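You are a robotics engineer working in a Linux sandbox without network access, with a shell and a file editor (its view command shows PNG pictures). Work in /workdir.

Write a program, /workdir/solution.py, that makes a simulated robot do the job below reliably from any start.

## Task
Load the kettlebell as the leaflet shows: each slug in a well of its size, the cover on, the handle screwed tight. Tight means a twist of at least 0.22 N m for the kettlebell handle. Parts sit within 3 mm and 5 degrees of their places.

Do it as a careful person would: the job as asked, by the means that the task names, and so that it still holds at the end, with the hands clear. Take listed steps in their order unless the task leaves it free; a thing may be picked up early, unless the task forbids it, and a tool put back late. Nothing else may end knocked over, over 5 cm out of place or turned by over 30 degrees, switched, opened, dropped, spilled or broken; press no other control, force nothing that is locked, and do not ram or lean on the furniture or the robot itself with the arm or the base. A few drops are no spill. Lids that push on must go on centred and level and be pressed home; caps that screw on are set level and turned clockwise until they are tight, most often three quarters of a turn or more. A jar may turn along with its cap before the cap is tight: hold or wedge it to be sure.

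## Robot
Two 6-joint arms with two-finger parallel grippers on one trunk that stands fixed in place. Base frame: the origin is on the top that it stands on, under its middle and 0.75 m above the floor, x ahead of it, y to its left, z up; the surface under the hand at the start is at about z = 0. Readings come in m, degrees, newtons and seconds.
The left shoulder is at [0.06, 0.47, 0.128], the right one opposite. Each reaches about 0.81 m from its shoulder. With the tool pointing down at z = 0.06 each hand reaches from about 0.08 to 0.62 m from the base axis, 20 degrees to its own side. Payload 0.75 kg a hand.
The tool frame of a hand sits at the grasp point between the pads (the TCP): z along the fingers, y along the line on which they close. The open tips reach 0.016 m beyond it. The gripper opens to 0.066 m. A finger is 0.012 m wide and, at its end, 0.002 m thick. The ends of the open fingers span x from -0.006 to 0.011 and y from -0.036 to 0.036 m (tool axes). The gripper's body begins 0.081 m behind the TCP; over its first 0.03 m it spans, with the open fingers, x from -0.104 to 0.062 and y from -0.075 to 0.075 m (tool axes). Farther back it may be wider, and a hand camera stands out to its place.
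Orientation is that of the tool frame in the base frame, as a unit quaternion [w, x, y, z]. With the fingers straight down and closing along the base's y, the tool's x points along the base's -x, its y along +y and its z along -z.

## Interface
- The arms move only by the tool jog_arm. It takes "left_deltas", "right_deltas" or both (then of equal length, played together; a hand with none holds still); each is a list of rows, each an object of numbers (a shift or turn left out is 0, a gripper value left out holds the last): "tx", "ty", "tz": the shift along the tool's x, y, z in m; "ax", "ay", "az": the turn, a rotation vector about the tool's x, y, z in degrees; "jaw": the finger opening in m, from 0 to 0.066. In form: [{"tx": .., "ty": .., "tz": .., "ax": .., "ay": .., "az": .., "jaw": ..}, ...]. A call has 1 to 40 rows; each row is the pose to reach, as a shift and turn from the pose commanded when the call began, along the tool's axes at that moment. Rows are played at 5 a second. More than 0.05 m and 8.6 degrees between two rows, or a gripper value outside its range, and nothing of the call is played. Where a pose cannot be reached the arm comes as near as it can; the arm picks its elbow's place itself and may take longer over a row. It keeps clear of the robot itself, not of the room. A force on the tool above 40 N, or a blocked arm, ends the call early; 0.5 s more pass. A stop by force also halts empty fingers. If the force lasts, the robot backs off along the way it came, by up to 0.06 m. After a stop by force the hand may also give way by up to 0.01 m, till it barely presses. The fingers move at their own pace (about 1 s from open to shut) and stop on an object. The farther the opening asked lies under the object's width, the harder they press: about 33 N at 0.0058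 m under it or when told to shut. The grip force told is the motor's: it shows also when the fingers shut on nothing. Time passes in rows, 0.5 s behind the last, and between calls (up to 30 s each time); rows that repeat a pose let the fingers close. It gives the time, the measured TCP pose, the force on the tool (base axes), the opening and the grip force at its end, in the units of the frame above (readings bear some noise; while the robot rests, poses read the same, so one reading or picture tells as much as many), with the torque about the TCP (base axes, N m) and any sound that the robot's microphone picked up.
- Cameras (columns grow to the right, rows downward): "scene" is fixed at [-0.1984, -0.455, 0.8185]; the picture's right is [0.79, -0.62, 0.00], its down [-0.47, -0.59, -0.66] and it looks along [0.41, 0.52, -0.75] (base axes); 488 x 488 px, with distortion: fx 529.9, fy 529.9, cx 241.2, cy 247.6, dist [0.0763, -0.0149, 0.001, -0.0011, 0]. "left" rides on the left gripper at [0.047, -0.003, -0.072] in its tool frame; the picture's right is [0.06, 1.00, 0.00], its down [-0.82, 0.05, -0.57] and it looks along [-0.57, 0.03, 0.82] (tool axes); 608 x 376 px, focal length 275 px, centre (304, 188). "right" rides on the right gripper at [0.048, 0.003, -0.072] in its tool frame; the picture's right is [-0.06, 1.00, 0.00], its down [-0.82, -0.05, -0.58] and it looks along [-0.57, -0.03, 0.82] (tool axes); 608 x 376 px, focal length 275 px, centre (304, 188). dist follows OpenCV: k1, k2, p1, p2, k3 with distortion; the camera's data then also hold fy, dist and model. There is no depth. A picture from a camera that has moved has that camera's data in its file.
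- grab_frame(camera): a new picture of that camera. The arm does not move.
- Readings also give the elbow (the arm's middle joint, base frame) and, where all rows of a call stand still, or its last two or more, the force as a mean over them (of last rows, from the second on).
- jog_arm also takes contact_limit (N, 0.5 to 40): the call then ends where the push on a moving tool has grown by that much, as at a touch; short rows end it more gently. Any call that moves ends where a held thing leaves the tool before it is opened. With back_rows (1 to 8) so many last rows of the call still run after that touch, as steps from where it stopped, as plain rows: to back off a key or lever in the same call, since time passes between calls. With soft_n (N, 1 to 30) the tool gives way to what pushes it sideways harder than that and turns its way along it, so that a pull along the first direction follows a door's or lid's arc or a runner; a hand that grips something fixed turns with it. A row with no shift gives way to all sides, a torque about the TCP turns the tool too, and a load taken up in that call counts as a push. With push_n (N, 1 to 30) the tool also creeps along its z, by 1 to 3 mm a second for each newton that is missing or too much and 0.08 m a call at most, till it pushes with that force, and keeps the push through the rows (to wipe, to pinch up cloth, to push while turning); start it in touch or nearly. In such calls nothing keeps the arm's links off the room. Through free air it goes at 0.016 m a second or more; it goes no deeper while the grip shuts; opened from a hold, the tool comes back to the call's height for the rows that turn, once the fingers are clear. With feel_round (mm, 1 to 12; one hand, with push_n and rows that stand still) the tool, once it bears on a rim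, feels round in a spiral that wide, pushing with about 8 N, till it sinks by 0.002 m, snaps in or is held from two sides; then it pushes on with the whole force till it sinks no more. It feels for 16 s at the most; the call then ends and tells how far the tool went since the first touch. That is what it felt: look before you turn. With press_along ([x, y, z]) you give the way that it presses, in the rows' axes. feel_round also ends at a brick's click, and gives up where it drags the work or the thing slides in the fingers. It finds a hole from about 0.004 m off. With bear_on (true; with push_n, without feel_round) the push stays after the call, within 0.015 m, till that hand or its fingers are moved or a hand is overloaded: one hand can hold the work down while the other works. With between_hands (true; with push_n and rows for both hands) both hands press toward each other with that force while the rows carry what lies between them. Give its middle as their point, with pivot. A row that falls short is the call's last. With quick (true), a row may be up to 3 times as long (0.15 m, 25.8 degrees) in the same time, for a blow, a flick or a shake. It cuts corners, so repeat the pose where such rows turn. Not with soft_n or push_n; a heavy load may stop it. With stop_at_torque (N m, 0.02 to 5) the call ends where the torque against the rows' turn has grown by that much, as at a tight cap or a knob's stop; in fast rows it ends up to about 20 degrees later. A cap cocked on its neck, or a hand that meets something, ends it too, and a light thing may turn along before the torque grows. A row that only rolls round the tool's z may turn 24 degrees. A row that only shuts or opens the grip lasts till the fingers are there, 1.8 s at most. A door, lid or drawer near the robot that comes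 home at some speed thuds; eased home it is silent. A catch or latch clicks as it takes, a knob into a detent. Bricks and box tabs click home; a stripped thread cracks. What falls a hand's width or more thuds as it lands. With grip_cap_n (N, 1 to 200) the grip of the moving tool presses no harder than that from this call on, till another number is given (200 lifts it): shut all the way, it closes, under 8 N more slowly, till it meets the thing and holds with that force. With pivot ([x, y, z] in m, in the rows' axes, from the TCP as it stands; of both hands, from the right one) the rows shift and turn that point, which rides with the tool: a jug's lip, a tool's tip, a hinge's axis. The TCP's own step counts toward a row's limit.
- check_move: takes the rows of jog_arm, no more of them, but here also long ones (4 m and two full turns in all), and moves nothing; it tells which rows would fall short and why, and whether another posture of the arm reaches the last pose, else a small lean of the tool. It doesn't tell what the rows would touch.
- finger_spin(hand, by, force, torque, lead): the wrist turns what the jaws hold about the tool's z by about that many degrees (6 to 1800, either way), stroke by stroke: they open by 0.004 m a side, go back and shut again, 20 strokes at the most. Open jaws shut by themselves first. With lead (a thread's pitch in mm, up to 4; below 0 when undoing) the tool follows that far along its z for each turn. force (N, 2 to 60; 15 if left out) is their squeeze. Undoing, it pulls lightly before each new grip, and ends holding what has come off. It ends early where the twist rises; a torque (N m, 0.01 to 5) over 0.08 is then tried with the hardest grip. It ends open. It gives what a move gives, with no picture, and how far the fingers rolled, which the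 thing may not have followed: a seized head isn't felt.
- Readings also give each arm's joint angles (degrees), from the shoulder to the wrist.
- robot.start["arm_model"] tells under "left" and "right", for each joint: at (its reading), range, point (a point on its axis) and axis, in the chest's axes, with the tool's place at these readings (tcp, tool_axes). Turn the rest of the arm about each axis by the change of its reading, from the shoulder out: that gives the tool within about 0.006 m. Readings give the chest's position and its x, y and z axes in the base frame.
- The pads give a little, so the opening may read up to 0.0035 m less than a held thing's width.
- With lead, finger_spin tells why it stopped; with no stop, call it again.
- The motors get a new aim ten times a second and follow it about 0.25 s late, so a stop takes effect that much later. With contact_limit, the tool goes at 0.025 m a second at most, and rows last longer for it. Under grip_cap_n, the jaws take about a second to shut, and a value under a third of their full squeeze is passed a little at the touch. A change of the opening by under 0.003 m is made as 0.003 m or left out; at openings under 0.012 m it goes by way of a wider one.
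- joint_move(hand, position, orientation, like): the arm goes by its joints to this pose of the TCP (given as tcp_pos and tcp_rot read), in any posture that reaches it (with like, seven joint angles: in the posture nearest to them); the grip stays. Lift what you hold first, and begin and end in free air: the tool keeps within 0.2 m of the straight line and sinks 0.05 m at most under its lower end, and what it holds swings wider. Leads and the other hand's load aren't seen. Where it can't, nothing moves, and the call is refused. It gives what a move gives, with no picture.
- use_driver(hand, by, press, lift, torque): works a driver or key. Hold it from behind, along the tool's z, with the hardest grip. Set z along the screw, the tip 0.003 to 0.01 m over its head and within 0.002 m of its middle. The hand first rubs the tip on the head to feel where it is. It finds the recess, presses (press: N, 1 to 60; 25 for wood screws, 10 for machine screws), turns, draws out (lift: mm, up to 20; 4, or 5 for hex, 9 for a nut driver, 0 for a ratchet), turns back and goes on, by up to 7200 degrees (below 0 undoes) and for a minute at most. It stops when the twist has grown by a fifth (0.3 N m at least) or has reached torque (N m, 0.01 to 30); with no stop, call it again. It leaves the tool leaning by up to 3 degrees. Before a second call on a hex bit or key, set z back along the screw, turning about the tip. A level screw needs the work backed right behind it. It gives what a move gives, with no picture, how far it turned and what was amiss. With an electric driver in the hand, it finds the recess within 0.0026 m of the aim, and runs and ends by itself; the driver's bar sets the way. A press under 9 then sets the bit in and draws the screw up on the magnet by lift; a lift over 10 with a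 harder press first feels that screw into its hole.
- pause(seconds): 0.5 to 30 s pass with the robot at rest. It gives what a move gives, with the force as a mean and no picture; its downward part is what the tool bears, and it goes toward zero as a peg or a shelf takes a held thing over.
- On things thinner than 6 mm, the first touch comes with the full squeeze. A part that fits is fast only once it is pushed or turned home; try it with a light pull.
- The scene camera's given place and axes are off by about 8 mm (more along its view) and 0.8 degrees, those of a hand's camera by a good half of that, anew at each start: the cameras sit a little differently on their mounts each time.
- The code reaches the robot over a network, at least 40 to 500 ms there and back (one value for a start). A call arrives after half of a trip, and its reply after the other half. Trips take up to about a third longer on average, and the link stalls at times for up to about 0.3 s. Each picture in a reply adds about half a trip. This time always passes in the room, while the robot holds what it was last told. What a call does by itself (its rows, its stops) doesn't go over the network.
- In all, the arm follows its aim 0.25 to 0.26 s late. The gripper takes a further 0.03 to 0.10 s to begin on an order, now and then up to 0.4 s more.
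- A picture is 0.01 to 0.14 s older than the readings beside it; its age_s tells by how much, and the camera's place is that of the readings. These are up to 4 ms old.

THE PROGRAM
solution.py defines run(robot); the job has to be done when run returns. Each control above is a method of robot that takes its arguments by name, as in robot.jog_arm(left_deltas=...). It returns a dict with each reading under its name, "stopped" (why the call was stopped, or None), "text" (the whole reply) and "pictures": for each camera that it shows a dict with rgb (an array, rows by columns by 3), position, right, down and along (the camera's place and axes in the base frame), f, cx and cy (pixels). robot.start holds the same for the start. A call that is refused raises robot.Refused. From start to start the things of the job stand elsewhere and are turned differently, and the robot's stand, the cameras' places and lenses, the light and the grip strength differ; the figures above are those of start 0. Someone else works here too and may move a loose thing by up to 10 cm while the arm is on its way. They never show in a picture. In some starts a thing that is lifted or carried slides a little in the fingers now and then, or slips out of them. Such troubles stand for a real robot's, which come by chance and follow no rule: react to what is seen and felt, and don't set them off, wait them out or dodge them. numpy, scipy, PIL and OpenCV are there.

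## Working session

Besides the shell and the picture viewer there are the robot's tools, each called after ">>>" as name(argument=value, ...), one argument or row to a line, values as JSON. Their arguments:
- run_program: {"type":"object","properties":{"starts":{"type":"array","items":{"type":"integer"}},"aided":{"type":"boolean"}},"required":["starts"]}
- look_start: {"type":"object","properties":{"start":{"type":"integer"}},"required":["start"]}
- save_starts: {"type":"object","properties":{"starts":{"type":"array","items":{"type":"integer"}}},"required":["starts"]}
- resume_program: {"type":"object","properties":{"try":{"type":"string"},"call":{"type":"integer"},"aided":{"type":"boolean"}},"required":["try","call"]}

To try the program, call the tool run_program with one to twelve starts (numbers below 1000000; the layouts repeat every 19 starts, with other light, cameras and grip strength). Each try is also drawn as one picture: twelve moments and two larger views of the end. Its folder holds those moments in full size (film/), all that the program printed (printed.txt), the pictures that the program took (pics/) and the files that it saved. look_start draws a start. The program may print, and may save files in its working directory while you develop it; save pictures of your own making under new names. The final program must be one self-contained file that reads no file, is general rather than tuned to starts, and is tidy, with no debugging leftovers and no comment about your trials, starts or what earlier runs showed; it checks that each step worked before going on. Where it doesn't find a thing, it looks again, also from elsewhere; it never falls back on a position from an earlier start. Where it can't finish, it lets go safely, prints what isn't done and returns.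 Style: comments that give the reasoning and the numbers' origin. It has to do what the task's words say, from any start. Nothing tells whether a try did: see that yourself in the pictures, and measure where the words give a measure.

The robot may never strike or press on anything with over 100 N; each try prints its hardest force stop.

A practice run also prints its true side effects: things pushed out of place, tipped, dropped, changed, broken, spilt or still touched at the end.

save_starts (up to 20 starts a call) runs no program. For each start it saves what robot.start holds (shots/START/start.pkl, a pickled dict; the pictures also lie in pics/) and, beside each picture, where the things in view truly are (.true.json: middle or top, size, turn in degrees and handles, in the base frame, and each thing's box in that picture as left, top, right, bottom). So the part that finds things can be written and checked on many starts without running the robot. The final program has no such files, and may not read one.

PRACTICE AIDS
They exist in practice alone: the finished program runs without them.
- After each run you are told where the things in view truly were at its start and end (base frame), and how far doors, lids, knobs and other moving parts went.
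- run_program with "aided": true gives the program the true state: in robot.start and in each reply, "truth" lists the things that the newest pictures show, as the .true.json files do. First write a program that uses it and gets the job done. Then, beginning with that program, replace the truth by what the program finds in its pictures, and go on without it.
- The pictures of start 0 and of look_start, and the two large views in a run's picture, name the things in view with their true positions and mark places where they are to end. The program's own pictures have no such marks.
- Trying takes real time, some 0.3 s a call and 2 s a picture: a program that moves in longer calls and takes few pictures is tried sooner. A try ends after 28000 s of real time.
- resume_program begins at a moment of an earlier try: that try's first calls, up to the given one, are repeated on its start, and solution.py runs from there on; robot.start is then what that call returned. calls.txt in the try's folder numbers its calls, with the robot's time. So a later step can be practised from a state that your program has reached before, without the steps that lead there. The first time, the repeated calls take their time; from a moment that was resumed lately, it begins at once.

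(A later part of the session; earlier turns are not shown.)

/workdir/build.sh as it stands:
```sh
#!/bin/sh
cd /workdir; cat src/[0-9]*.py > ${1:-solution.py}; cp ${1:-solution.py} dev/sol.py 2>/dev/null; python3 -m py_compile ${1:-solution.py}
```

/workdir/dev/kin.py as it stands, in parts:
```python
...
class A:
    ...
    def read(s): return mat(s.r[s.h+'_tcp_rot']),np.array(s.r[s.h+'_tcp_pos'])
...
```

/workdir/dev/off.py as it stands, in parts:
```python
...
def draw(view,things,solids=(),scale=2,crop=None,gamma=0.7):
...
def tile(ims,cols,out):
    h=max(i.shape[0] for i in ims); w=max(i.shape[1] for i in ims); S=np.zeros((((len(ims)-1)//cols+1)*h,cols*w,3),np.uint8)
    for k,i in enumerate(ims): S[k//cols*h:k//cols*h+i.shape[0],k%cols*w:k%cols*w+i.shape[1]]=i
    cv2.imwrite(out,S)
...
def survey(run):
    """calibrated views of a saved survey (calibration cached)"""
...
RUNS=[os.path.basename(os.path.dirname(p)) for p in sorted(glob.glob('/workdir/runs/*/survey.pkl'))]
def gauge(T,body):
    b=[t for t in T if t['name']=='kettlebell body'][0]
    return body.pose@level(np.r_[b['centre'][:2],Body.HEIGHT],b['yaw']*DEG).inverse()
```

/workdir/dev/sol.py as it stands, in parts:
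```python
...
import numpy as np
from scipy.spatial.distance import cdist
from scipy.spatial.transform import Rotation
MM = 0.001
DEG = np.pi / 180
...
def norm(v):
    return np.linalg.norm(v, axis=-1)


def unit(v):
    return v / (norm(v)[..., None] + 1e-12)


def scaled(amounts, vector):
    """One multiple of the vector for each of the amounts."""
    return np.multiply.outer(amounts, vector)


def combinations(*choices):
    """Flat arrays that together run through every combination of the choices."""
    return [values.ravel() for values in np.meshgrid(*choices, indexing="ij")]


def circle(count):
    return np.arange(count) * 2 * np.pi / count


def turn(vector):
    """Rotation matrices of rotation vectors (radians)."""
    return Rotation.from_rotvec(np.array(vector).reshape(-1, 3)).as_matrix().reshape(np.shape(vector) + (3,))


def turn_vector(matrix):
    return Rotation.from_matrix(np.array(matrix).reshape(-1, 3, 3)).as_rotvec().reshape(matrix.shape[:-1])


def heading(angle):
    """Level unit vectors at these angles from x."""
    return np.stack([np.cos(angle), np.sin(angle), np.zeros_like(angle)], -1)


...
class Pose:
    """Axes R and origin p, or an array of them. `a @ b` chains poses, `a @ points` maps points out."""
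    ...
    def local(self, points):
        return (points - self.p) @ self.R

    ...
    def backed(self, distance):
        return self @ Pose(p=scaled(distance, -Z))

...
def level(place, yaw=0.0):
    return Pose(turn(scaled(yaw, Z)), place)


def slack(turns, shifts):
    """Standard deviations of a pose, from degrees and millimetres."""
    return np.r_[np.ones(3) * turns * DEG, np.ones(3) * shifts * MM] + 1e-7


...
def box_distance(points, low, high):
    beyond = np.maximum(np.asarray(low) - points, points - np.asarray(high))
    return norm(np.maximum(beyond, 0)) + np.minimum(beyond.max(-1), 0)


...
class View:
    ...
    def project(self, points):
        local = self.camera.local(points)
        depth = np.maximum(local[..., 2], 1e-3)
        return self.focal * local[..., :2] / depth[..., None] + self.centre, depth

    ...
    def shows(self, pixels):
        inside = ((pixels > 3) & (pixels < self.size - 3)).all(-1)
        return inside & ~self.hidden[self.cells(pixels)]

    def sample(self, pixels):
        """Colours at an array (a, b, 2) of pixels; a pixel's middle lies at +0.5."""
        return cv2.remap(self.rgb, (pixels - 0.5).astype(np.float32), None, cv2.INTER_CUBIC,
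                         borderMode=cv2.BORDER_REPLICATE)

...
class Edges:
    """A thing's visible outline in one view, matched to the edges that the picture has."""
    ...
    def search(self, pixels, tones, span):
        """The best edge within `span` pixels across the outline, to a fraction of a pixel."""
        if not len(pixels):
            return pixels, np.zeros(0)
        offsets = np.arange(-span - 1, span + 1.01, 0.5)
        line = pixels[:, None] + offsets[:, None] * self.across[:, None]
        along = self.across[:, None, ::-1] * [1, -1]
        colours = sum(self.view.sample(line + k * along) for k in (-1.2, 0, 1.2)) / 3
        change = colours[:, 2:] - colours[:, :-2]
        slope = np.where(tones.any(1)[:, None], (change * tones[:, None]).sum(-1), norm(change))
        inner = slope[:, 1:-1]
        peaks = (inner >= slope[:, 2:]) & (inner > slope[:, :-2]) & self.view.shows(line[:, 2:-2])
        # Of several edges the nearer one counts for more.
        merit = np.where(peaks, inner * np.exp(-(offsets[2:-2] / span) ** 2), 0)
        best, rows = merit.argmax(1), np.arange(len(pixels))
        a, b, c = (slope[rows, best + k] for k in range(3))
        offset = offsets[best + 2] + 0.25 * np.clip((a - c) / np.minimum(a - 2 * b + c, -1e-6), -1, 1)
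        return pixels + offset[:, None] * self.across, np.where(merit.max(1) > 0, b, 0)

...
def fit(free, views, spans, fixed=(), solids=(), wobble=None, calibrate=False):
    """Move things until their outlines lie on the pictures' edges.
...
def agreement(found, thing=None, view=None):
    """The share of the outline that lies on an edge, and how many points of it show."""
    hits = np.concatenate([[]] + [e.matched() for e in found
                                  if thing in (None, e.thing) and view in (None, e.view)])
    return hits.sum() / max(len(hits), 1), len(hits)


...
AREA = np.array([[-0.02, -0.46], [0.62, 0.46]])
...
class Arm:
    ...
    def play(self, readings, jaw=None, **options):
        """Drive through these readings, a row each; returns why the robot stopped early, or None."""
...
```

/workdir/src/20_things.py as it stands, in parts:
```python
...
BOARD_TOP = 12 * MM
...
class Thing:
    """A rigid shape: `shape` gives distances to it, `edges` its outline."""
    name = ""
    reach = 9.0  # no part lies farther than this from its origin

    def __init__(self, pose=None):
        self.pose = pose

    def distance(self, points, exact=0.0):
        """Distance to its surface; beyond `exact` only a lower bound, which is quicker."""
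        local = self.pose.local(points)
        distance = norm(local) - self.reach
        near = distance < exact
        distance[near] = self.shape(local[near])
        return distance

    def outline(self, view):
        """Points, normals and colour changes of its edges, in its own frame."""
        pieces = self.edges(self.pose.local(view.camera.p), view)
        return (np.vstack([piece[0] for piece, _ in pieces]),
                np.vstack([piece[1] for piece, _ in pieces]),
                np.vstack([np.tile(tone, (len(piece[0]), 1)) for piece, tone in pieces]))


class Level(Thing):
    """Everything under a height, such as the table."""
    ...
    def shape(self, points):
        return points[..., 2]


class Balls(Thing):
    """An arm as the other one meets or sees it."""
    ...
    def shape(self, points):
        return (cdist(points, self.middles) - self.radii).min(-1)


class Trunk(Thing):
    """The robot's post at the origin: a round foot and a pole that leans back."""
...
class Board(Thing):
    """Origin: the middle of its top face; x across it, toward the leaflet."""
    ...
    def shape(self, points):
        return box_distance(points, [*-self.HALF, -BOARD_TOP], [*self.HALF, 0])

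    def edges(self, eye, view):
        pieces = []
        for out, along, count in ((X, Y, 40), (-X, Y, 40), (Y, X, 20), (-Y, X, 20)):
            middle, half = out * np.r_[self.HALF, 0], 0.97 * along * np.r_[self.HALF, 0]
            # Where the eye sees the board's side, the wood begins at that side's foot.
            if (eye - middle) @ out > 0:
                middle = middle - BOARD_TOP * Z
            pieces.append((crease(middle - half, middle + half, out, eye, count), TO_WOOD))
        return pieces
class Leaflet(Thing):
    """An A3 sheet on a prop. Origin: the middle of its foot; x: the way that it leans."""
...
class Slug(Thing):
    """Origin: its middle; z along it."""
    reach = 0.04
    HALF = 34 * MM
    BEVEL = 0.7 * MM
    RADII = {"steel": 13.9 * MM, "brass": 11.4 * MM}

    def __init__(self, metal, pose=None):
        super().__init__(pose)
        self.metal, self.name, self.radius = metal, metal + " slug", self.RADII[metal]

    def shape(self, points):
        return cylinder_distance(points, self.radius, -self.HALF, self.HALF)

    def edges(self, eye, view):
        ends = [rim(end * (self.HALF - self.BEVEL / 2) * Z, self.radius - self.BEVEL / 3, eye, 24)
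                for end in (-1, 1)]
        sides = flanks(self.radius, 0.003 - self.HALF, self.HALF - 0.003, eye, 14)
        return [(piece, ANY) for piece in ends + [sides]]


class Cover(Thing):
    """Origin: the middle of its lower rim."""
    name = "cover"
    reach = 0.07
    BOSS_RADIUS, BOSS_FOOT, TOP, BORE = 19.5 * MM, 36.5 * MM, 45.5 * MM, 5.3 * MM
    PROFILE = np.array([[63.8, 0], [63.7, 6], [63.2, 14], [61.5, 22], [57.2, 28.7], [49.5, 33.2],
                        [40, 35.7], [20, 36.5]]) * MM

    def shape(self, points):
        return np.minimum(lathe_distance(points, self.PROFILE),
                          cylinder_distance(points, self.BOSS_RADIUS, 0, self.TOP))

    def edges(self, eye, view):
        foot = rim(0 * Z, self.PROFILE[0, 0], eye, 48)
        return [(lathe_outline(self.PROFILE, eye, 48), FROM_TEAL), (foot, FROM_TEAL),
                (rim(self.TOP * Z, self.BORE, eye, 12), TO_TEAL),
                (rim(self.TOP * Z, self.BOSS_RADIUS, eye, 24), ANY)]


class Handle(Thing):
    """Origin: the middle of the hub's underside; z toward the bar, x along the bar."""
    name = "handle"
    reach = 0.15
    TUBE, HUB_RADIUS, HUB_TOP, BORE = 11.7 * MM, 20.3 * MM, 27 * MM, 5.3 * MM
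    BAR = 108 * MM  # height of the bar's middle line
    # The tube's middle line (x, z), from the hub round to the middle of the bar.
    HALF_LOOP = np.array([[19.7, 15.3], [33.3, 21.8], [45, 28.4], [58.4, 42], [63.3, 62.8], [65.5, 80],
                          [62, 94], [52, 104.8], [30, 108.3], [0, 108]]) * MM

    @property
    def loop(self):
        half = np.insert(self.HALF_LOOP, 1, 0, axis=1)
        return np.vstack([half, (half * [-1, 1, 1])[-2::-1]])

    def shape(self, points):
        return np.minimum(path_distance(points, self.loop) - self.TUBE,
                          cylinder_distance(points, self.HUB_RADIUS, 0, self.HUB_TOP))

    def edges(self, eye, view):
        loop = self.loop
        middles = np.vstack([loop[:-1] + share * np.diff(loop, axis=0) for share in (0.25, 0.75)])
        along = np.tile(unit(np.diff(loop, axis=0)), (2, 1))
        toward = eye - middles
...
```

```bash
cd /workdir && cat > src/55_parts.py <<'E'


# ---------------------------------------------------------------- finding the loose parts

UNSEEN, DARK, TEAL, GREY, WOOD, BRASS, RED = COLOURS = range(7)


def board_colour(board, views):
    """The board is neutral grey, so its colour tells a camera's cast and brightness."""
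    x, y = combinations(*np.linspace(-0.9 * Board.HALF, 0.9 * Board.HALF, 20).T)
    pixels = [view.project(board.pose @ np.c_[x, y, 0 * x])[0] for view in views]
    return np.median(np.vstack([v.rgb[v.cells(p[v.shows(p)])] for v, p in zip(views, pixels)]), axis=0)


def colour_map(view):
    """Each pixel's class. Warmth is about -0.5 on teal, 0 on grey, 0.27 on wood, 0.8 on brass."""
    red, green, blue = np.moveaxis(view.rgb / view.arm.grey, -1, 0)
    warmth = (red - blue) / (red + blue + 0.1)
    return np.select([view.hidden, warmth < -0.22, np.maximum(red, blue) < 0.36, warmth < 0.16,
                      green - blue < 0.25 * (red - blue), warmth < 0.44],
                     [UNSEEN, TEAL, DARK, GREY, RED, WOOD], BRASS)


def edge_maps(view, count=8):
    """For each direction, where an edge that faces that way lies within two pixels."""
    dx, dy = (cv2.Sobel(view.rgb, -1, *order, scale=1 / 8) for order in ((1, 0), (0, 1)))
    slopes = np.array([norm(dx * np.cos(angle) + dy * np.sin(angle)) for angle in circle(count) / 2], np.float32)
    strong = np.clip(slopes / Edges.FAINTEST - 1, 0, 2) / 2 * (slopes > 0.93 * slopes.max(0))
    return np.array([cv2.dilate(layer, np.ones((5, 5), np.uint8)) for layer in strong])


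class Finder:
    """Proposes poses from the colours that many views show at each place, and tests them on the edges."""

    CELL = 4 * MM
    ENOUGH = 0.5  # share of an outline that must lie on edges

    def __init__(self, views, board, solids):
        self.views, self.board, self.solids = views, board, list(solids)
        self.low = np.r_[AREA[0], 0]
        axes = (np.arange(low, high, self.CELL) for low, high in zip(self.low, np.r_[AREA[1], 0.13]))
        self.places = np.stack(np.meshgrid(*axes, indexing="ij"), -1)
        votes = np.zeros((self.places[..., 0].size, len(COLOURS)), np.float32)
        for view in views:
            pixels, depth = view.project(self.places.reshape(-1, 3))
            shown = np.flatnonzero(view.shows(pixels))
            votes[shown, colour_map(view)[view.cells(pixels[shown])]] += self.weight(depth[shown])
        self.votes = votes.reshape(self.places.shape[:3] + (-1,))
        self.edges = [edge_maps(view) for view in views]

    @staticmethod
    def weight(depth):
        return np.minimum(0.3 / depth, 1) ** 2

    def share(self, colour, hiding=()):
        """For each cell, the colour's share of the views in which nothing hides the cell."""
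        return self.votes[..., colour] / (np.delete(self.votes, hiding, -1).sum(-1) + 0.2)

    def lookup(self, volume, poses, points):
        """The volume's mean at these points of a thing, for each of its poses."""
        cells = np.round((poses[:, None] @ points - self.low) / self.CELL).astype(np.intp)
        return volume[tuple(np.moveaxis(np.clip(cells, 0, np.array(volume.shape) - 1), -1, 0))].mean(-1)

    def open_places(self, mask, stride=1):
        places = self.places[::stride, ::stride, ::stride][mask[::stride, ::stride, ::stride]]
        return places[self.gap(places) > 4 * MM]

    def gap(self, points):
        return np.min([solid.distance(points, exact=0.02) for solid in self.solids], axis=0)

    def tested(self, thing, poses, scores, count, apart):
        """Fitted copies of the thing, with their agreement, from the best poses that differ."""
        results = []
        marks = poses[:, None] @ scaled([-0.4, 0.4], thing.reach * Z)
        for _ in range(count):
            if not len(scores) or scores.max() < 0.3:
                break
            trial = copy.copy(thing)
            trial.pose = poses[scores.argmax()]
            scores = np.where(norm(marks - marks[scores.argmax()]).max(-1) < apart, 0, scores)
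            views = nearest_views(self.views, trial.pose.p, 7)
            share, points = agreement(fit({trial: trial.play(8, 4)}, views, (5, 3, 2), solids=self.solids))
            results.append((share * points / (points + 10), trial))
        return results

    def take(self, results, wanted):
        """The best results that don't overlap anything; from now on they count as solids."""
        taken = []
        for merit, thing in sorted(results, key=lambda result: -result[0]):
            overlap = (thing.balls[:, 3] - self.gap(thing.pose @ thing.balls[:, :3])).max()
            if len(taken) < wanted and merit > self.ENOUGH and overlap < 6 * MM:
                thing.merit = merit
                taken.append(thing)
                self.solids.append(thing)
        return taken

    def leaflet(self):
        """It stands beyond the board, where the wood ends."""
        x, y, yaw = combinations(np.arange(0.13, 0.3, 0.004), np.arange(-0.12, 0.121, 0.01), np.arange(-16, 17, 2) * DEG)
        poses = self.board.pose @ level(np.c_[x, y, 0 * x - BOARD_TOP], yaw)

        def border(inset):
            foot = scaled(np.linspace(-0.19, 0.19, 20), Y) + inset * (unit(Leaflet.TOP) if inset > 0 else X)
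            rising = scaled(np.linspace(0.03, 0.3, 6), Leaflet.TOP)
            return np.vstack([foot] + [rising + side * (Leaflet.HALF_WIDTH - inset) * Y for side in (1, -1)])

        wood = self.share(WOOD)
        scores = self.lookup(wood, poses, border(-7 * MM)) - self.lookup(wood, poses, border(7 * MM))
        leaflet = Leaflet(poses[scores.argmax()])
        fit({leaflet: slack([0, 0, 2], [4, 8, 0])}, self.views, (5, 3), solids=self.solids)
        self.solids.append(leaflet)
        return leaflet

    def cloth(self):
        """Whatever red thing lies about, as balls to keep off."""
        places = self.open_places(self.share(RED) > 0.75, 4)
        return [Balls(places, np.full(len(places), 2 * self.CELL))] if len(places) else []

    def cover(self):
        teal = self.share(TEAL, [DARK])
        middles = self.open_places(minimum_filter(teal, (11, 11, 1)) > 0.6, 2)
        leans = turn(np.vstack([0 * Z, 10 * DEG * heading(circle(8))]))
        place, lean = combinations(np.flatnonzero(middles[:, 2] < 0.05), range(len(leans)))
        poses = Pose(leans[lean], middles[place]).backed(18 * MM)
        rings = [np.vstack([r * MM * heading(circle(12)) + z * MM * Z for r, z in sizes])
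                 for sizes in (((58, 4), (54, 24)), ((70, 6), (58, 38)))]
        scores = self.lookup(teal, poses, rings[0]) - self.lookup(teal, poses, rings[1])
        return self.take(self.tested(Cover(), poses, scores, 3, 6 * MM), 1)

    def handle(self):
        dark = self.share(DARK, [TEAL])
        hubs = self.open_places(minimum_filter(dark, 3) > 0.6, 2)
        place, yaw, tilt = combinations(np.flatnonzero(hubs[:, 2] < 0.05), circle(36), np.array([0, 74, 82, 90, 98, 106]) * DEG)
        poses = (level(hubs[place], yaw) @ Pose(turn(scaled(tilt, X)))).backed(Handle.HUB_TOP / 2)
        hole = np.array([[x, 0, z] for x in (-0.03, 0, 0.03) for z in (0.055, 0.075)])
        scores = self.lookup(dark, poses, Handle.LOOP) - 0.5 * self.lookup(dark, poses, hole)
        return self.take(self.tested(Handle(), poses, scores, 6, 15 * MM), 1)

    def slugs(self, metal, wanted):
        """Standing and lying ones are tried first, leaning ones only if some are still missing."""
        slug, results, found = Slug(metal), [], []
        colour = self.share({"steel": GREY, "brass": BRASS}[metal], [DARK, TEAL])
        for tilts in ((0, 90), (78, 63, 48, 33)):
            for tilt in np.array(tilts) * DEG:
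                poses = self.resting(slug, tilt, colour)
                results += self.tested(slug, poses, self.edge_scores(slug, poses), wanted + 3, 12 * MM)
            found += self.take(results, wanted - len(found))
            if len(found) == wanted:
                break
        return found

    def resting(self, slug, tilt, colour):
        """Poses of this tilt, on the board or the table, at which the colour is right."""
        height = slug.HALF * np.cos(tilt) + slug.radius * np.sin(tilt)
        places = self.places[:, :, 0].reshape(-1, 3) + height * Z
        places = np.vstack([places, places + BOARD_TOP * Z])
        places = places[self.lookup(colour, Pose(p=places), np.zeros((1, 3))) > 0.6]
        places = places[self.gap(places) > slug.radius - 4 * MM]
        place, yaw = combinations(range(len(places)), circle(30)[:1 if tilt == 0 else 15 if tilt > 85 * DEG else 30])
        poses = level(places[place], yaw) @ Pose(turn(tilt * Y))
        # It rests on its middle when lying or standing, else on its lower end.
        foot = poses.p - poses.axis * slug.HALF * (tilt < 85 * DEG)
        poses = poses[np.abs(poses.p[:, 2] - height - self.board.ground(foot)) < 1 * MM]
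        return poses[self.lookup(colour, poses, scaled([-0.028, -0.014, 0.014, 0.028], Z)) > 0.65]

    def edge_scores(self, slug, poses):
        """For many poses at once, how much of a slug's silhouette has an edge of the right direction."""
        total, weights = np.zeros(len(poses)), np.full(len(poses), 0.5)
        for view, edges in zip(self.views, self.edges):
            pixels, depth = view.project(poses.p)
            shown = np.flatnonzero(view.shows(pixels) & (colour_map(view)[view.cells(pixels)] > TEAL))
            middle, axis = poses.p[shown], poses.axis[shown]
            sight = unit(middle - view.camera.p)
            side = unit(np.cross(axis, sight))
            ahead = np.cross(side, axis) * np.sign((axis * sight).sum(1))[:, None]
            cap = np.cross(side, sight)
            marks = [(along * axis + way * slug.radius * side, side) for along in (-0.024, 0, 0.024) for way in (1, -1)]
            marks += 2 * [(way * (slug.HALF * axis - slug.radius * ahead), cap) for way in (1, -1)]
            for offset, normal in marks:
                across = normal @ view.camera.R[:, :2]
                layer = np.round(np.arctan2(across[:, 1], across[:, 0]) / np.pi * len(edges)).astype(int) % len(edges)
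                hit = edges[(layer, *view.cells(view.project(middle + offset)[0]))]
                total[shown] += self.weight(depth[shown]) * hit / len(marks)
            weights[shown] += self.weight(depth[shown])
        return total / weights


def nearest_views(views, point, count):
    shown = [view for view in views if view.shows(view.project(point)[0])]
    return sorted(shown, key=lambda view: norm(view.camera.p - point))[:count]
E
python3 - <<'E'
p='/workdir/src/20_things.py'; s=open(p).read()
s=s.replace('''    def outline(self, view):''','''    def play(self, turns, shifts):
        """How far a fit may move it (degrees, mm); a round thing's spin can't be seen."""
        return slack(turns * np.array([1, 1, not self.round]), shifts)

    def outline(self, view):''')
s=s.replace('''    name = ""
''','''    name = ""
    round = False
''')
s=s.replace('''        return box_distance(points, [*-self.HALF, -BOARD_TOP], [*self.HALF, 0])
''','''        return box_distance(points, [*-self.HALF, -BOARD_TOP], [*self.HALF, 0])

    def inset(self, points):
        """How far inside its edge the points lie, seen from above."""
        return (self.HALF - np.abs(self.pose.local(points)[..., :2])).min(-1)

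    def ground(self, points):
        """The height of the board or the table under the points."""
        return BOARD_TOP * (self.inset(points) > 0)
''')
s=s.replace('''    reach = 0.04
''','''    round = True
    reach = 0.04
''').replace('''self.RADII[metal]
''','''self.RADII[metal]
        self.balls = np.array([[0, 0, z, self.radius] for z in np.linspace(-1, 1, 5) * (self.HALF - self.radius)])
''')
s=s.replace('''    reach = 0.07
''','''    round = True
    reach = 0.07
    balls = np.c_[46 * heading(circle(12)) + 18 * Z, np.full(12, 18)] * MM
''')
s=s.replace('''
    @property
    def loop(self):
        half = np.insert(self.HALF_LOOP, 1, 0, axis=1)
        return np.vstack([half, (half * [-1, 1, 1])[-2::-1]])
''','''    LOOP = np.insert(np.vstack([HALF_LOOP, (HALF_LOOP * [-1, 1])[-2::-1]]), 1, 0, axis=1)
    balls = np.c_[LOOP, np.full(len(LOOP), TUBE)]
''').replace("self.loop","self.LOOP")
open(p,'w').write(s)
p='/workdir/src/10_geometry.py'; s=open(p).read()
s=s.replace("from scipy.spatial.distance","from scipy.ndimage import minimum_filter\nfrom scipy.spatial.distance")
s=s.replace('''np.meshgrid(*choices, indexing="ij")]''','''np.meshgrid(*choices, indexing="ij")]''')
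open(p,'w').write(s)
p='/workdir/src/55_parts.py'; s=open(p).read()
s=s.replace("range(len(places))","np.arange(len(places))")
open(p,'w').write(s)
E
cat > dev/t4.py <<'E'
from off import *
Finder.ENOUGH=0.25
for r in (sys.argv[1:] or RUNS):
    arms,views,T,body,board=survey(r); G=gauge(T,body); t0=time.time()
    for a in arms.values(): a.grey=board_colour(board,[v for v in views if v.arm is a])
    F=Finder(views,board,[Level(0),board,body,Trunk(Pose())]); ts=[time.time()-t0]
    lf=F.leaflet(); t=[t for t in T if 'leaflet' in t['name']][0]; cl=F.cloth()
    print(r,'leaflet',lf.pose.local(G@np.array(t['centre']))[:2]/MM,round(turn_vector(G.R.T@lf.pose.R)[2]/DEG-90-t['yaw'],1),[(len(c.radii),c.pose.p,round(c.reach,2)) for c in cl])
    found=[]
    for f in (F.cover,F.handle,lambda:F.slugs('brass',3),lambda:F.slugs('steel',4)): found+=f(); ts.append(time.time()-t0)
    s=''
    for x in found:
        c=x.pose@np.array([0,0,{'cover':.023,'handle':.062}.get(x.name,0)]); t=min([t for t in T if x.name in t['name']],key=lambda t:norm(G@np.array(t['centre'])-c))
        s+=f" {x.name[:3]} m{x.merit:.2f} d{norm(G@np.array(t['centre'])-c)/MM:.1f} t{x.pose.tilt/DEG:.0f}/{t['tilt']} |"
    print('  ',s,np.round(ts),flush=True)
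E
./build.sh dev/sol.py; cd dev; export OMP_NUM_THREADS=1; (python3 t4.py 008_start{20,23,24,26,30} > /tmp/a.txt 2>&1 &  python3 t4.py 008_start{31,32,33,34,37} > /tmp/b.txt 2>&1; wait); cat /tmp/a.txt /tmp/b.txt
```

```text
008_start20 leaflet [91.98  0.43] -0.1 [(455, array([0.45, 0.39, 0.06]), np.float64(0.19))]
    cov m0.92 d1.4 t0/0 | bra m0.89 d0.6 t0/0 | bra m0.79 d1.7 t1/0 | ste m0.86 d1.3 t0/0 | ste m0.86 d1.0 t1/0 | ste m0.77 d1.8 t89/90 | ste m0.51 d27.0 t1/0 | [2. 2. 3. 4. 5.]
008_start23 leaflet [93.69 -1.11] 0.1 [(373, array([0.34, 0.41, 0.06]), np.float64(0.13))]
    cov m0.79 d2.2 t2/0 | bra m0.90 d0.6 t0/0 | bra m0.57 d5.1 t97/90 | ste m0.81 d1.1 t0/0 | ste m0.70 d0.6 t1/0 | ste m0.67 d3.2 t90/90 | ste m0.50 d150.1 t95/0 | [2. 2. 4. 5. 7.]
008_start24 leaflet [91.47 -1.23] -0.1 [(333, array([0.51, 0.36, 0.06]), np.float64(0.22))]
    cov m0.84 d1.5 t0/0 | han m0.34 d8.3 t7/0 | bra m0.93 d1.8 t0/0 | bra m0.78 d3.0 t1/0 | bra m0.57 d259.5 t76/0 | ste m0.88 d2.5 t1/0 | ste m0.77 d1.3 t92/90 | ste m0.59 d58.1 t89/0 | ste m0.50 d27.2 t2/0 | [2. 2. 3. 4. 5.]
008_start26 leaflet [92.2   2.29] 0.4 [(499, array([0.42, 0.38, 0.05]), np.float64(0.14))]
    cov m0.91 d0.9 t10/10 | bra m0.90 d0.9 t0/0 | bra m0.85 d2.4 t90/90 | ste m0.89 d2.0 t0/0 | ste m0.89 d2.6 t89/90 | ste m0.86 d1.5 t0/0 | ste m0.50 d34.7 t2/0 | [2. 2. 4. 5. 6.]
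008_start30 leaflet [91.74  0.04] 0.0 [(327, array([0.45, 0.4 , 0.06]), np.float64(0.24))]
    cov m0.90 d1.8 t9/9 | han m0.30 d7.7 t75/93 | bra m0.88 d0.2 t1/0 | bra m0.76 d3.1 t88/90 | bra m0.45 d535.6 t50/0 | ste m0.91 d1.0 t0/0 | ste m0.89 d0.7 t0/0 | ste m0.80 d1.2 t0/0 | ste m0.57 d25.9 t2/0 | [2. 2. 4. 5. 6.]
008_start31 leaflet [92.07 -1.1 ] -0.1 [(705, array([0.43, 0.34, 0.05]), np.float64(0.15))]
    cov m0.94 d0.7 t1/0 | han m0.33 d430.0 t105/102 | bra m0.90 d1.3 t1/0 | bra m0.83 d1.2 t0/0 | ste m0.84 d0.9 t1/0 | ste m0.82 d2.0 t0/0 | ste m0.78 d3.3 t89/90 | ste m0.55 d128.8 t1/0 | [2. 2. 4. 4. 6.]
008_start32 leaflet [92.98  0.32] -0.3 [(490, array([0.44, 0.39, 0.06]), np.float64(0.14))]
    cov m0.90 d2.6 t8/9 | han m0.77 d2.2 t0/0 | bra m0.91 d0.1 t0/0 | bra m0.84 d2.6 t89/90 | bra m0.52 d25.3 t75/90 | ste m0.88 d0.5 t0/0 | ste m0.88 d1.9 t0/0 | ste m0.86 d2.1 t90/90 | ste m0.54 d121.7 t4/0 | [2. 3. 4. 5. 7.]
008_start33 leaflet [93.85  2.22] -0.8 [(547, array([0.42, 0.39, 0.06]), np.float64(0.13))]
    cov m0.95 d1.8 t0/0 | bra m0.87 d1.7 t0/0 | bra m0.51 d18.7 t1/48 | bra m0.65 d8.7 t48/48 | ste m0.91 d1.4 t0/0 | ste m0.87 d1.0 t0/0 | ste m0.85 d1.2 t1/0 | ste m0.59 d120.1 t89/0 | [2. 2. 4. 5. 6.]
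008_start34 leaflet [92.73  1.27] 0.0 [(439, array([0.4 , 0.39, 0.05]), np.float64(0.12))]
    cov m0.91 d0.8 t0/0 | bra m0.56 d6.7 t90/90 | bra m0.54 d17.5 t1/46 | bra m0.53 d11.2 t2/46 | ste m0.90 d1.1 t0/0 | ste m0.89 d1.7 t0/0 | ste m0.83 d1.6 t0/0 | ste m0.44 d162.9 t87/0 | [2. 2. 4. 4. 5.]
008_start37 leaflet [92.89 -1.02] -0.1 [(538, array([0.34, 0.4 , 0.05]), np.float64(0.14))]
    cov m0.80 d0.8 t0/0 | han m0.31 d452.6 t85/96 | bra m0.85 d0.8 t0/0 | bra m0.82 d0.7 t0/0 | ste m0.84 d1.2 t1/0 | ste m0.83 d0.3 t0/0 | ste m0.82 d0.4 t0/0 | ste m0.56 d213.1 t97/0 | [2. 2. 3. 4. 5.]
```

```bash
cd /workdir/dev; cat >> off.py <<'E'
PAL=np.array([[255,0,255],[0,0,0],[160,160,0],[200,200,200],[120,180,220],[0,220,255],[0,0,255]],np.uint8)
def greys(arms,views,board):
    for a in arms.values(): a.grey=board_colour(board,[v for v in views if v.arm is a])
E
OMP_NUM_THREADS=1 python3 - <<'E'
from off import *
ims=[]
for r,ks in (('008_start20',(11,15)),('008_start34',(2,3))):
    arms,views,T,body,board=survey(r); greys(arms,views,board)
    for k in ks: ims+=[draw(views[k],[],scale=1,gamma=0.7),PAL[colour_map(views[k])]]
tile([cv2.resize(i,None,fx=.7,fy=.7,interpolation=cv2.INTER_AREA) for i in ims],4,'/workdir/v/a.png')
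E
```

```text
(no output)
```

View /workdir/v/a.png

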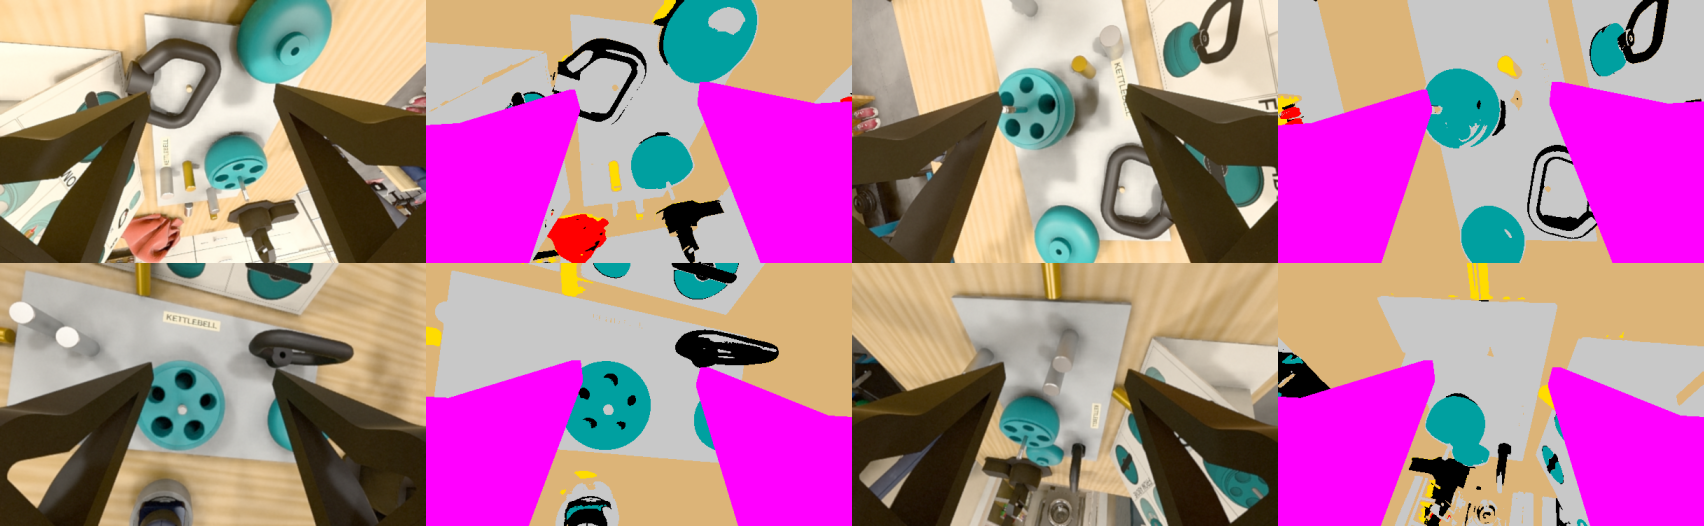

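```bash
cd /workdir && python3 - <<'E'
p='src/55_parts.py'; s=open(p).read()
s=s.replace('''    warmth = (red - blue) / (red + blue + 0.1)
    return np.select([view.hidden, warmth < -0.22, np.maximum(red, blue) < 0.36, warmth < 0.16,
                      green - blue < 0.25 * (red - blue), warmth < 0.44],
                     [UNSEEN, TEAL, DARK, GREY, RED, WOOD], BRASS)''','''    warmth = (red - blue) / (red + blue + 0.1)
    # Closing bridges the pale streak of a highlight.
    brass = cv2.morphologyEx(np.uint8(warmth > 0.44), cv2.MORPH_CLOSE, np.ones((7, 7))) > 0
    reddish = (warmth > 0.2) & (green - blue < 0.25 * (red - blue))
    return np.select([view.hidden, warmth < -0.2, reddish, brass & (red > 0.25), red < 0.5, warmth < 0.16],
                     [UNSEEN, TEAL, RED, BRASS, DARK, GREY], WOOD)''')
a=s.index('        """Standing and lying ones'); b=s.index('    def resting')
s=s[:a]+'''        """They may stand, lie, or lean on something."""
        slug, results = Slug(metal), []
        colour = self.share({"steel": GREY, "brass": BRASS}[metal], [DARK, TEAL])
        for tilt in (0, 90, 78, 63, 48, 33):
            poses = self.resting(slug, tilt * DEG, colour)
            results += self.tested(slug, poses, self.edge_scores(slug, poses), wanted + 3, 12 * MM)
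        return self.take(results, wanted)

'''+s[b:]
open(p,'w').write(s)
p='src/40_vision.py'; s=open(p).read()
s=s.replace('''        colours = sum(self.view.sample(line + k * along) for k in (-1.2, 0, 1.2)) / 3
''','''        before, middle, after = (self.view.sample(line + k * along) for k in (-1.2, 0, 1.2))
        colours = (before + middle + after) / 3
''')
s=s.replace('''        # Of several edges''','''        # An edge that runs more than about 20 degrees askew belongs to something else.
        askew = np.abs(((after - before)[:, 1:-1] * unit(change)).sum(-1)) / 2.4 > 0.36 * norm(change)
        peaks &= ~askew[:, 1:-1]
        # Of several edges''')
open(p,'w').write(s)
E
cat > dev/par.sh <<'E'
#!/bin/bash
# par.sh script.py : runs it on all saved surveys, on two cores
cd /workdir; ./build.sh dev/sol.py; cd dev; export OMP_NUM_THREADS=1
R=($(ls -d ../runs/${2:-*}/survey.pkl | cut -d/ -f3)); n=$(( (${#R[@]}+1)/2 ))
python3 $1 ${R[@]:0:$n} > /tmp/a.txt 2>&1 & python3 $1 ${R[@]:$n} > /tmp/b.txt 2>&1; wait; cat /tmp/a.txt /tmp/b.txt
E
chmod +x dev/par.sh; sed -i "/print(r,'leaflet'/d; s/print('  ',s,/print(r[4:],s,/" dev/t4.py; dev/par.sh t4.py
```

```text
start20  cov m0.89 d1.4 t0/0 | han m0.28 d10.1 t90/96 | bra m0.80 d0.7 t0/0 | bra m0.71 d1.7 t1/0 | ste m0.81 d1.2 t0/0 | ste m0.74 d0.9 t1/0 | ste m0.65 d2.4 t88/90 | ste m0.26 d27.0 t1/0 | [ 2.  3.  4.  5. 14.]
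start23  cov m0.85 d1.5 t0/0 | han m0.60 d1.2 t0/0 | bra m0.88 d0.7 t0/0 | bra m0.43 d26.0 t49/90 | ste m0.83 d1.0 t0/0 | ste m0.63 d2.7 t91/90 | ste m0.62 d0.5 t1/0 | ste m0.30 d69.2 t96/0 | [ 2.  2.  4.  6. 14.]
start24  cov m0.81 d1.5 t0/0 | han m0.71 d1.8 t0/0 | bra m0.89 d1.7 t0/0 | bra m0.75 d3.0 t1/0 | bra m0.39 d266.5 t78/0 | ste m0.74 d2.6 t0/0 | ste m0.56 d1.2 t91/90 | ste m0.30 d52.2 t93/0 | ste m0.28 d27.8 t3/0 | [ 2.  2.  3.  4. 11.]
start26  cov m0.90 d0.8 t10/10 | han m0.73 d1.2 t96/96 | bra m0.88 d0.9 t0/0 | bra m0.76 d2.4 t90/90 | ste m0.77 d1.9 t0/0 | ste m0.77 d2.5 t88/90 | ste m0.72 d1.6 t0/0 | [ 2.  2.  5.  6. 14.]
start30  cov m0.88 d1.7 t9/9 | bra m0.78 d0.2 t1/0 | bra m0.62 d3.1 t89/90 | ste m0.83 d0.6 t0/0 | ste m0.80 d1.0 t0/0 | ste m0.74 d1.2 t0/0 | ste m0.34 d55.4 t96/0 | [ 2.  2.  4.  6. 14.]
start31  cov m0.90 d0.6 t0/0 | han m0.47 d1.7 t103/102 | bra m0.83 d1.3 t1/0 | bra m0.77 d1.1 t0/0 | ste m0.82 d0.9 t1/0 | ste m0.79 d2.0 t0/0 | ste m0.64 d2.9 t90/90 | ste m0.46 d221.8 t90/0 | [ 2.  3.  5.  6. 14.]
start32  cov m0.88 d2.6 t8/9 | han m0.73 d2.2 t0/0 | bra m0.86 d0.1 t0/0 | bra m0.71 d2.8 t89/90 | bra m0.26 d19.6 t75/90 | ste m0.84 d0.5 t0/0 | ste m0.82 d1.9 t0/0 | ste m0.72 d1.9 t90/90 | ste m0.38 d141.5 t83/0 | [ 2.  2.  4.  5. 13.]
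start33  cov m0.92 d1.8 t0/0 | bra m0.79 d1.7 t0/0 | bra m0.47 d6.4 t35/48 | ste m0.80 d1.0 t0/0 | ste m0.80 d1.3 t0/0 | ste m0.76 d1.2 t1/0 | ste m0.32 d148.5 t31/0 | [ 2.  2.  4.  5. 14.]
start34  cov m0.87 d0.8 t0/0 | han m0.69 d1.5 t0/0 | bra m0.73 d1.2 t46/46 | bra m0.65 d2.3 t89/90 | ste m0.87 d1.1 t0/0 | ste m0.83 d1.7 t0/0 | ste m0.78 d1.6 t0/0 | ste m0.29 d192.6 t78/0 | [ 2.  3.  4.  6. 14.]
start37  cov m0.75 d1.0 t1/0 | bra m0.79 d0.7 t0/0 | bra m0.77 d0.7 t0/0 | bra m0.28 d546.2 t76/0 | ste m0.75 d1.1 t1/0 | ste m0.75 d0.3 t0/0 | ste m0.71 d0.4 t1/0 | ste m0.29 d81.3 t66/0 | [ 2.  2.  4.  5. 15.]
```

```bash
cd /workdir/dev; cat > t5.py <<'E'
from off import *
ims=[]
for r,what in [a.split(':') for a in sys.argv[1:]]:
    arms,views,T,body,board=survey('*_start'+r); greys(arms,views,board); G=gauge(T,body)
    F=Finder(views,board,[Level(0),board,body,Trunk(Pose())]); F.leaflet(); F.cover()
    if what!='handle': F.handle()
    if what=='steel': F.slugs('brass',2)
    keep=[]; take=F.take; S=list(F.solids); F.take=lambda res,n:(keep.extend(res),take(res,n))[1]
    got=F.handle() if what=='handle' else F.slugs(what,3)
    cen=lambda x:x.pose@np.array([0,0,{'cover':.023,'handle':.062}.get(x.name,0)])
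    for t in T:
        c=G@np.array(t['centre'])
        if what in t['name'] and not any(norm(cen(x)-c)<.004 for x in got):
            near=sorted(keep,key=lambda k:norm(cen(k[1])-c))[:3]; print(r,t['centre'],t['tilt'],[(round(m,2),round(norm(cen(x)-c)/MM),round(x.pose.tilt/DEG)) for m,x in near])
            x=near[0][1]
            if norm(cen(x)-c)>.05: x.pose=Pose(p=c)
            ims+=[draw(v,[x],S,scale=1.4 if what=='handle' else 2.5,crop=260) for v in (nearest_views(views,c,6)*3)[:6]]
tile(ims,6,'/workdir/v/a.png')
E
OMP_NUM_THREADS=1 python3 t5.py 20:handle 33:handle 23:brass 24:steel 33:brass
```

```text
20 [0.341, -0.183, 0.029] 96 [(np.float64(0.21), 5, 92), (np.float64(0.4), 9, 99), (np.float64(0.23), 10, 92)]
33 [0.329, -0.079, 0.024] 90 [(np.float64(0.34), 6, 97), (np.float64(0.28), 7, 95), (np.float64(0.26), 7, 93)]
23 [0.396, -0.158, 0.011] 90 [(np.float64(0.39), 5, 95), (np.float64(0.29), 5, 84), (np.float64(0.29), 6, 95)]
24 [0.227, 0.277, 0.034] 0 [(np.float64(0.19), 282, 2), (np.float64(0.28), 300, 3), (np.float64(0.22), 323, 36)]
33 [0.408, 0.156, 0.03] 48 [(np.float64(0.46), 3, 40), (np.float64(0.28), 4, 80), (np.float64(0.45), 5, 58)]
```

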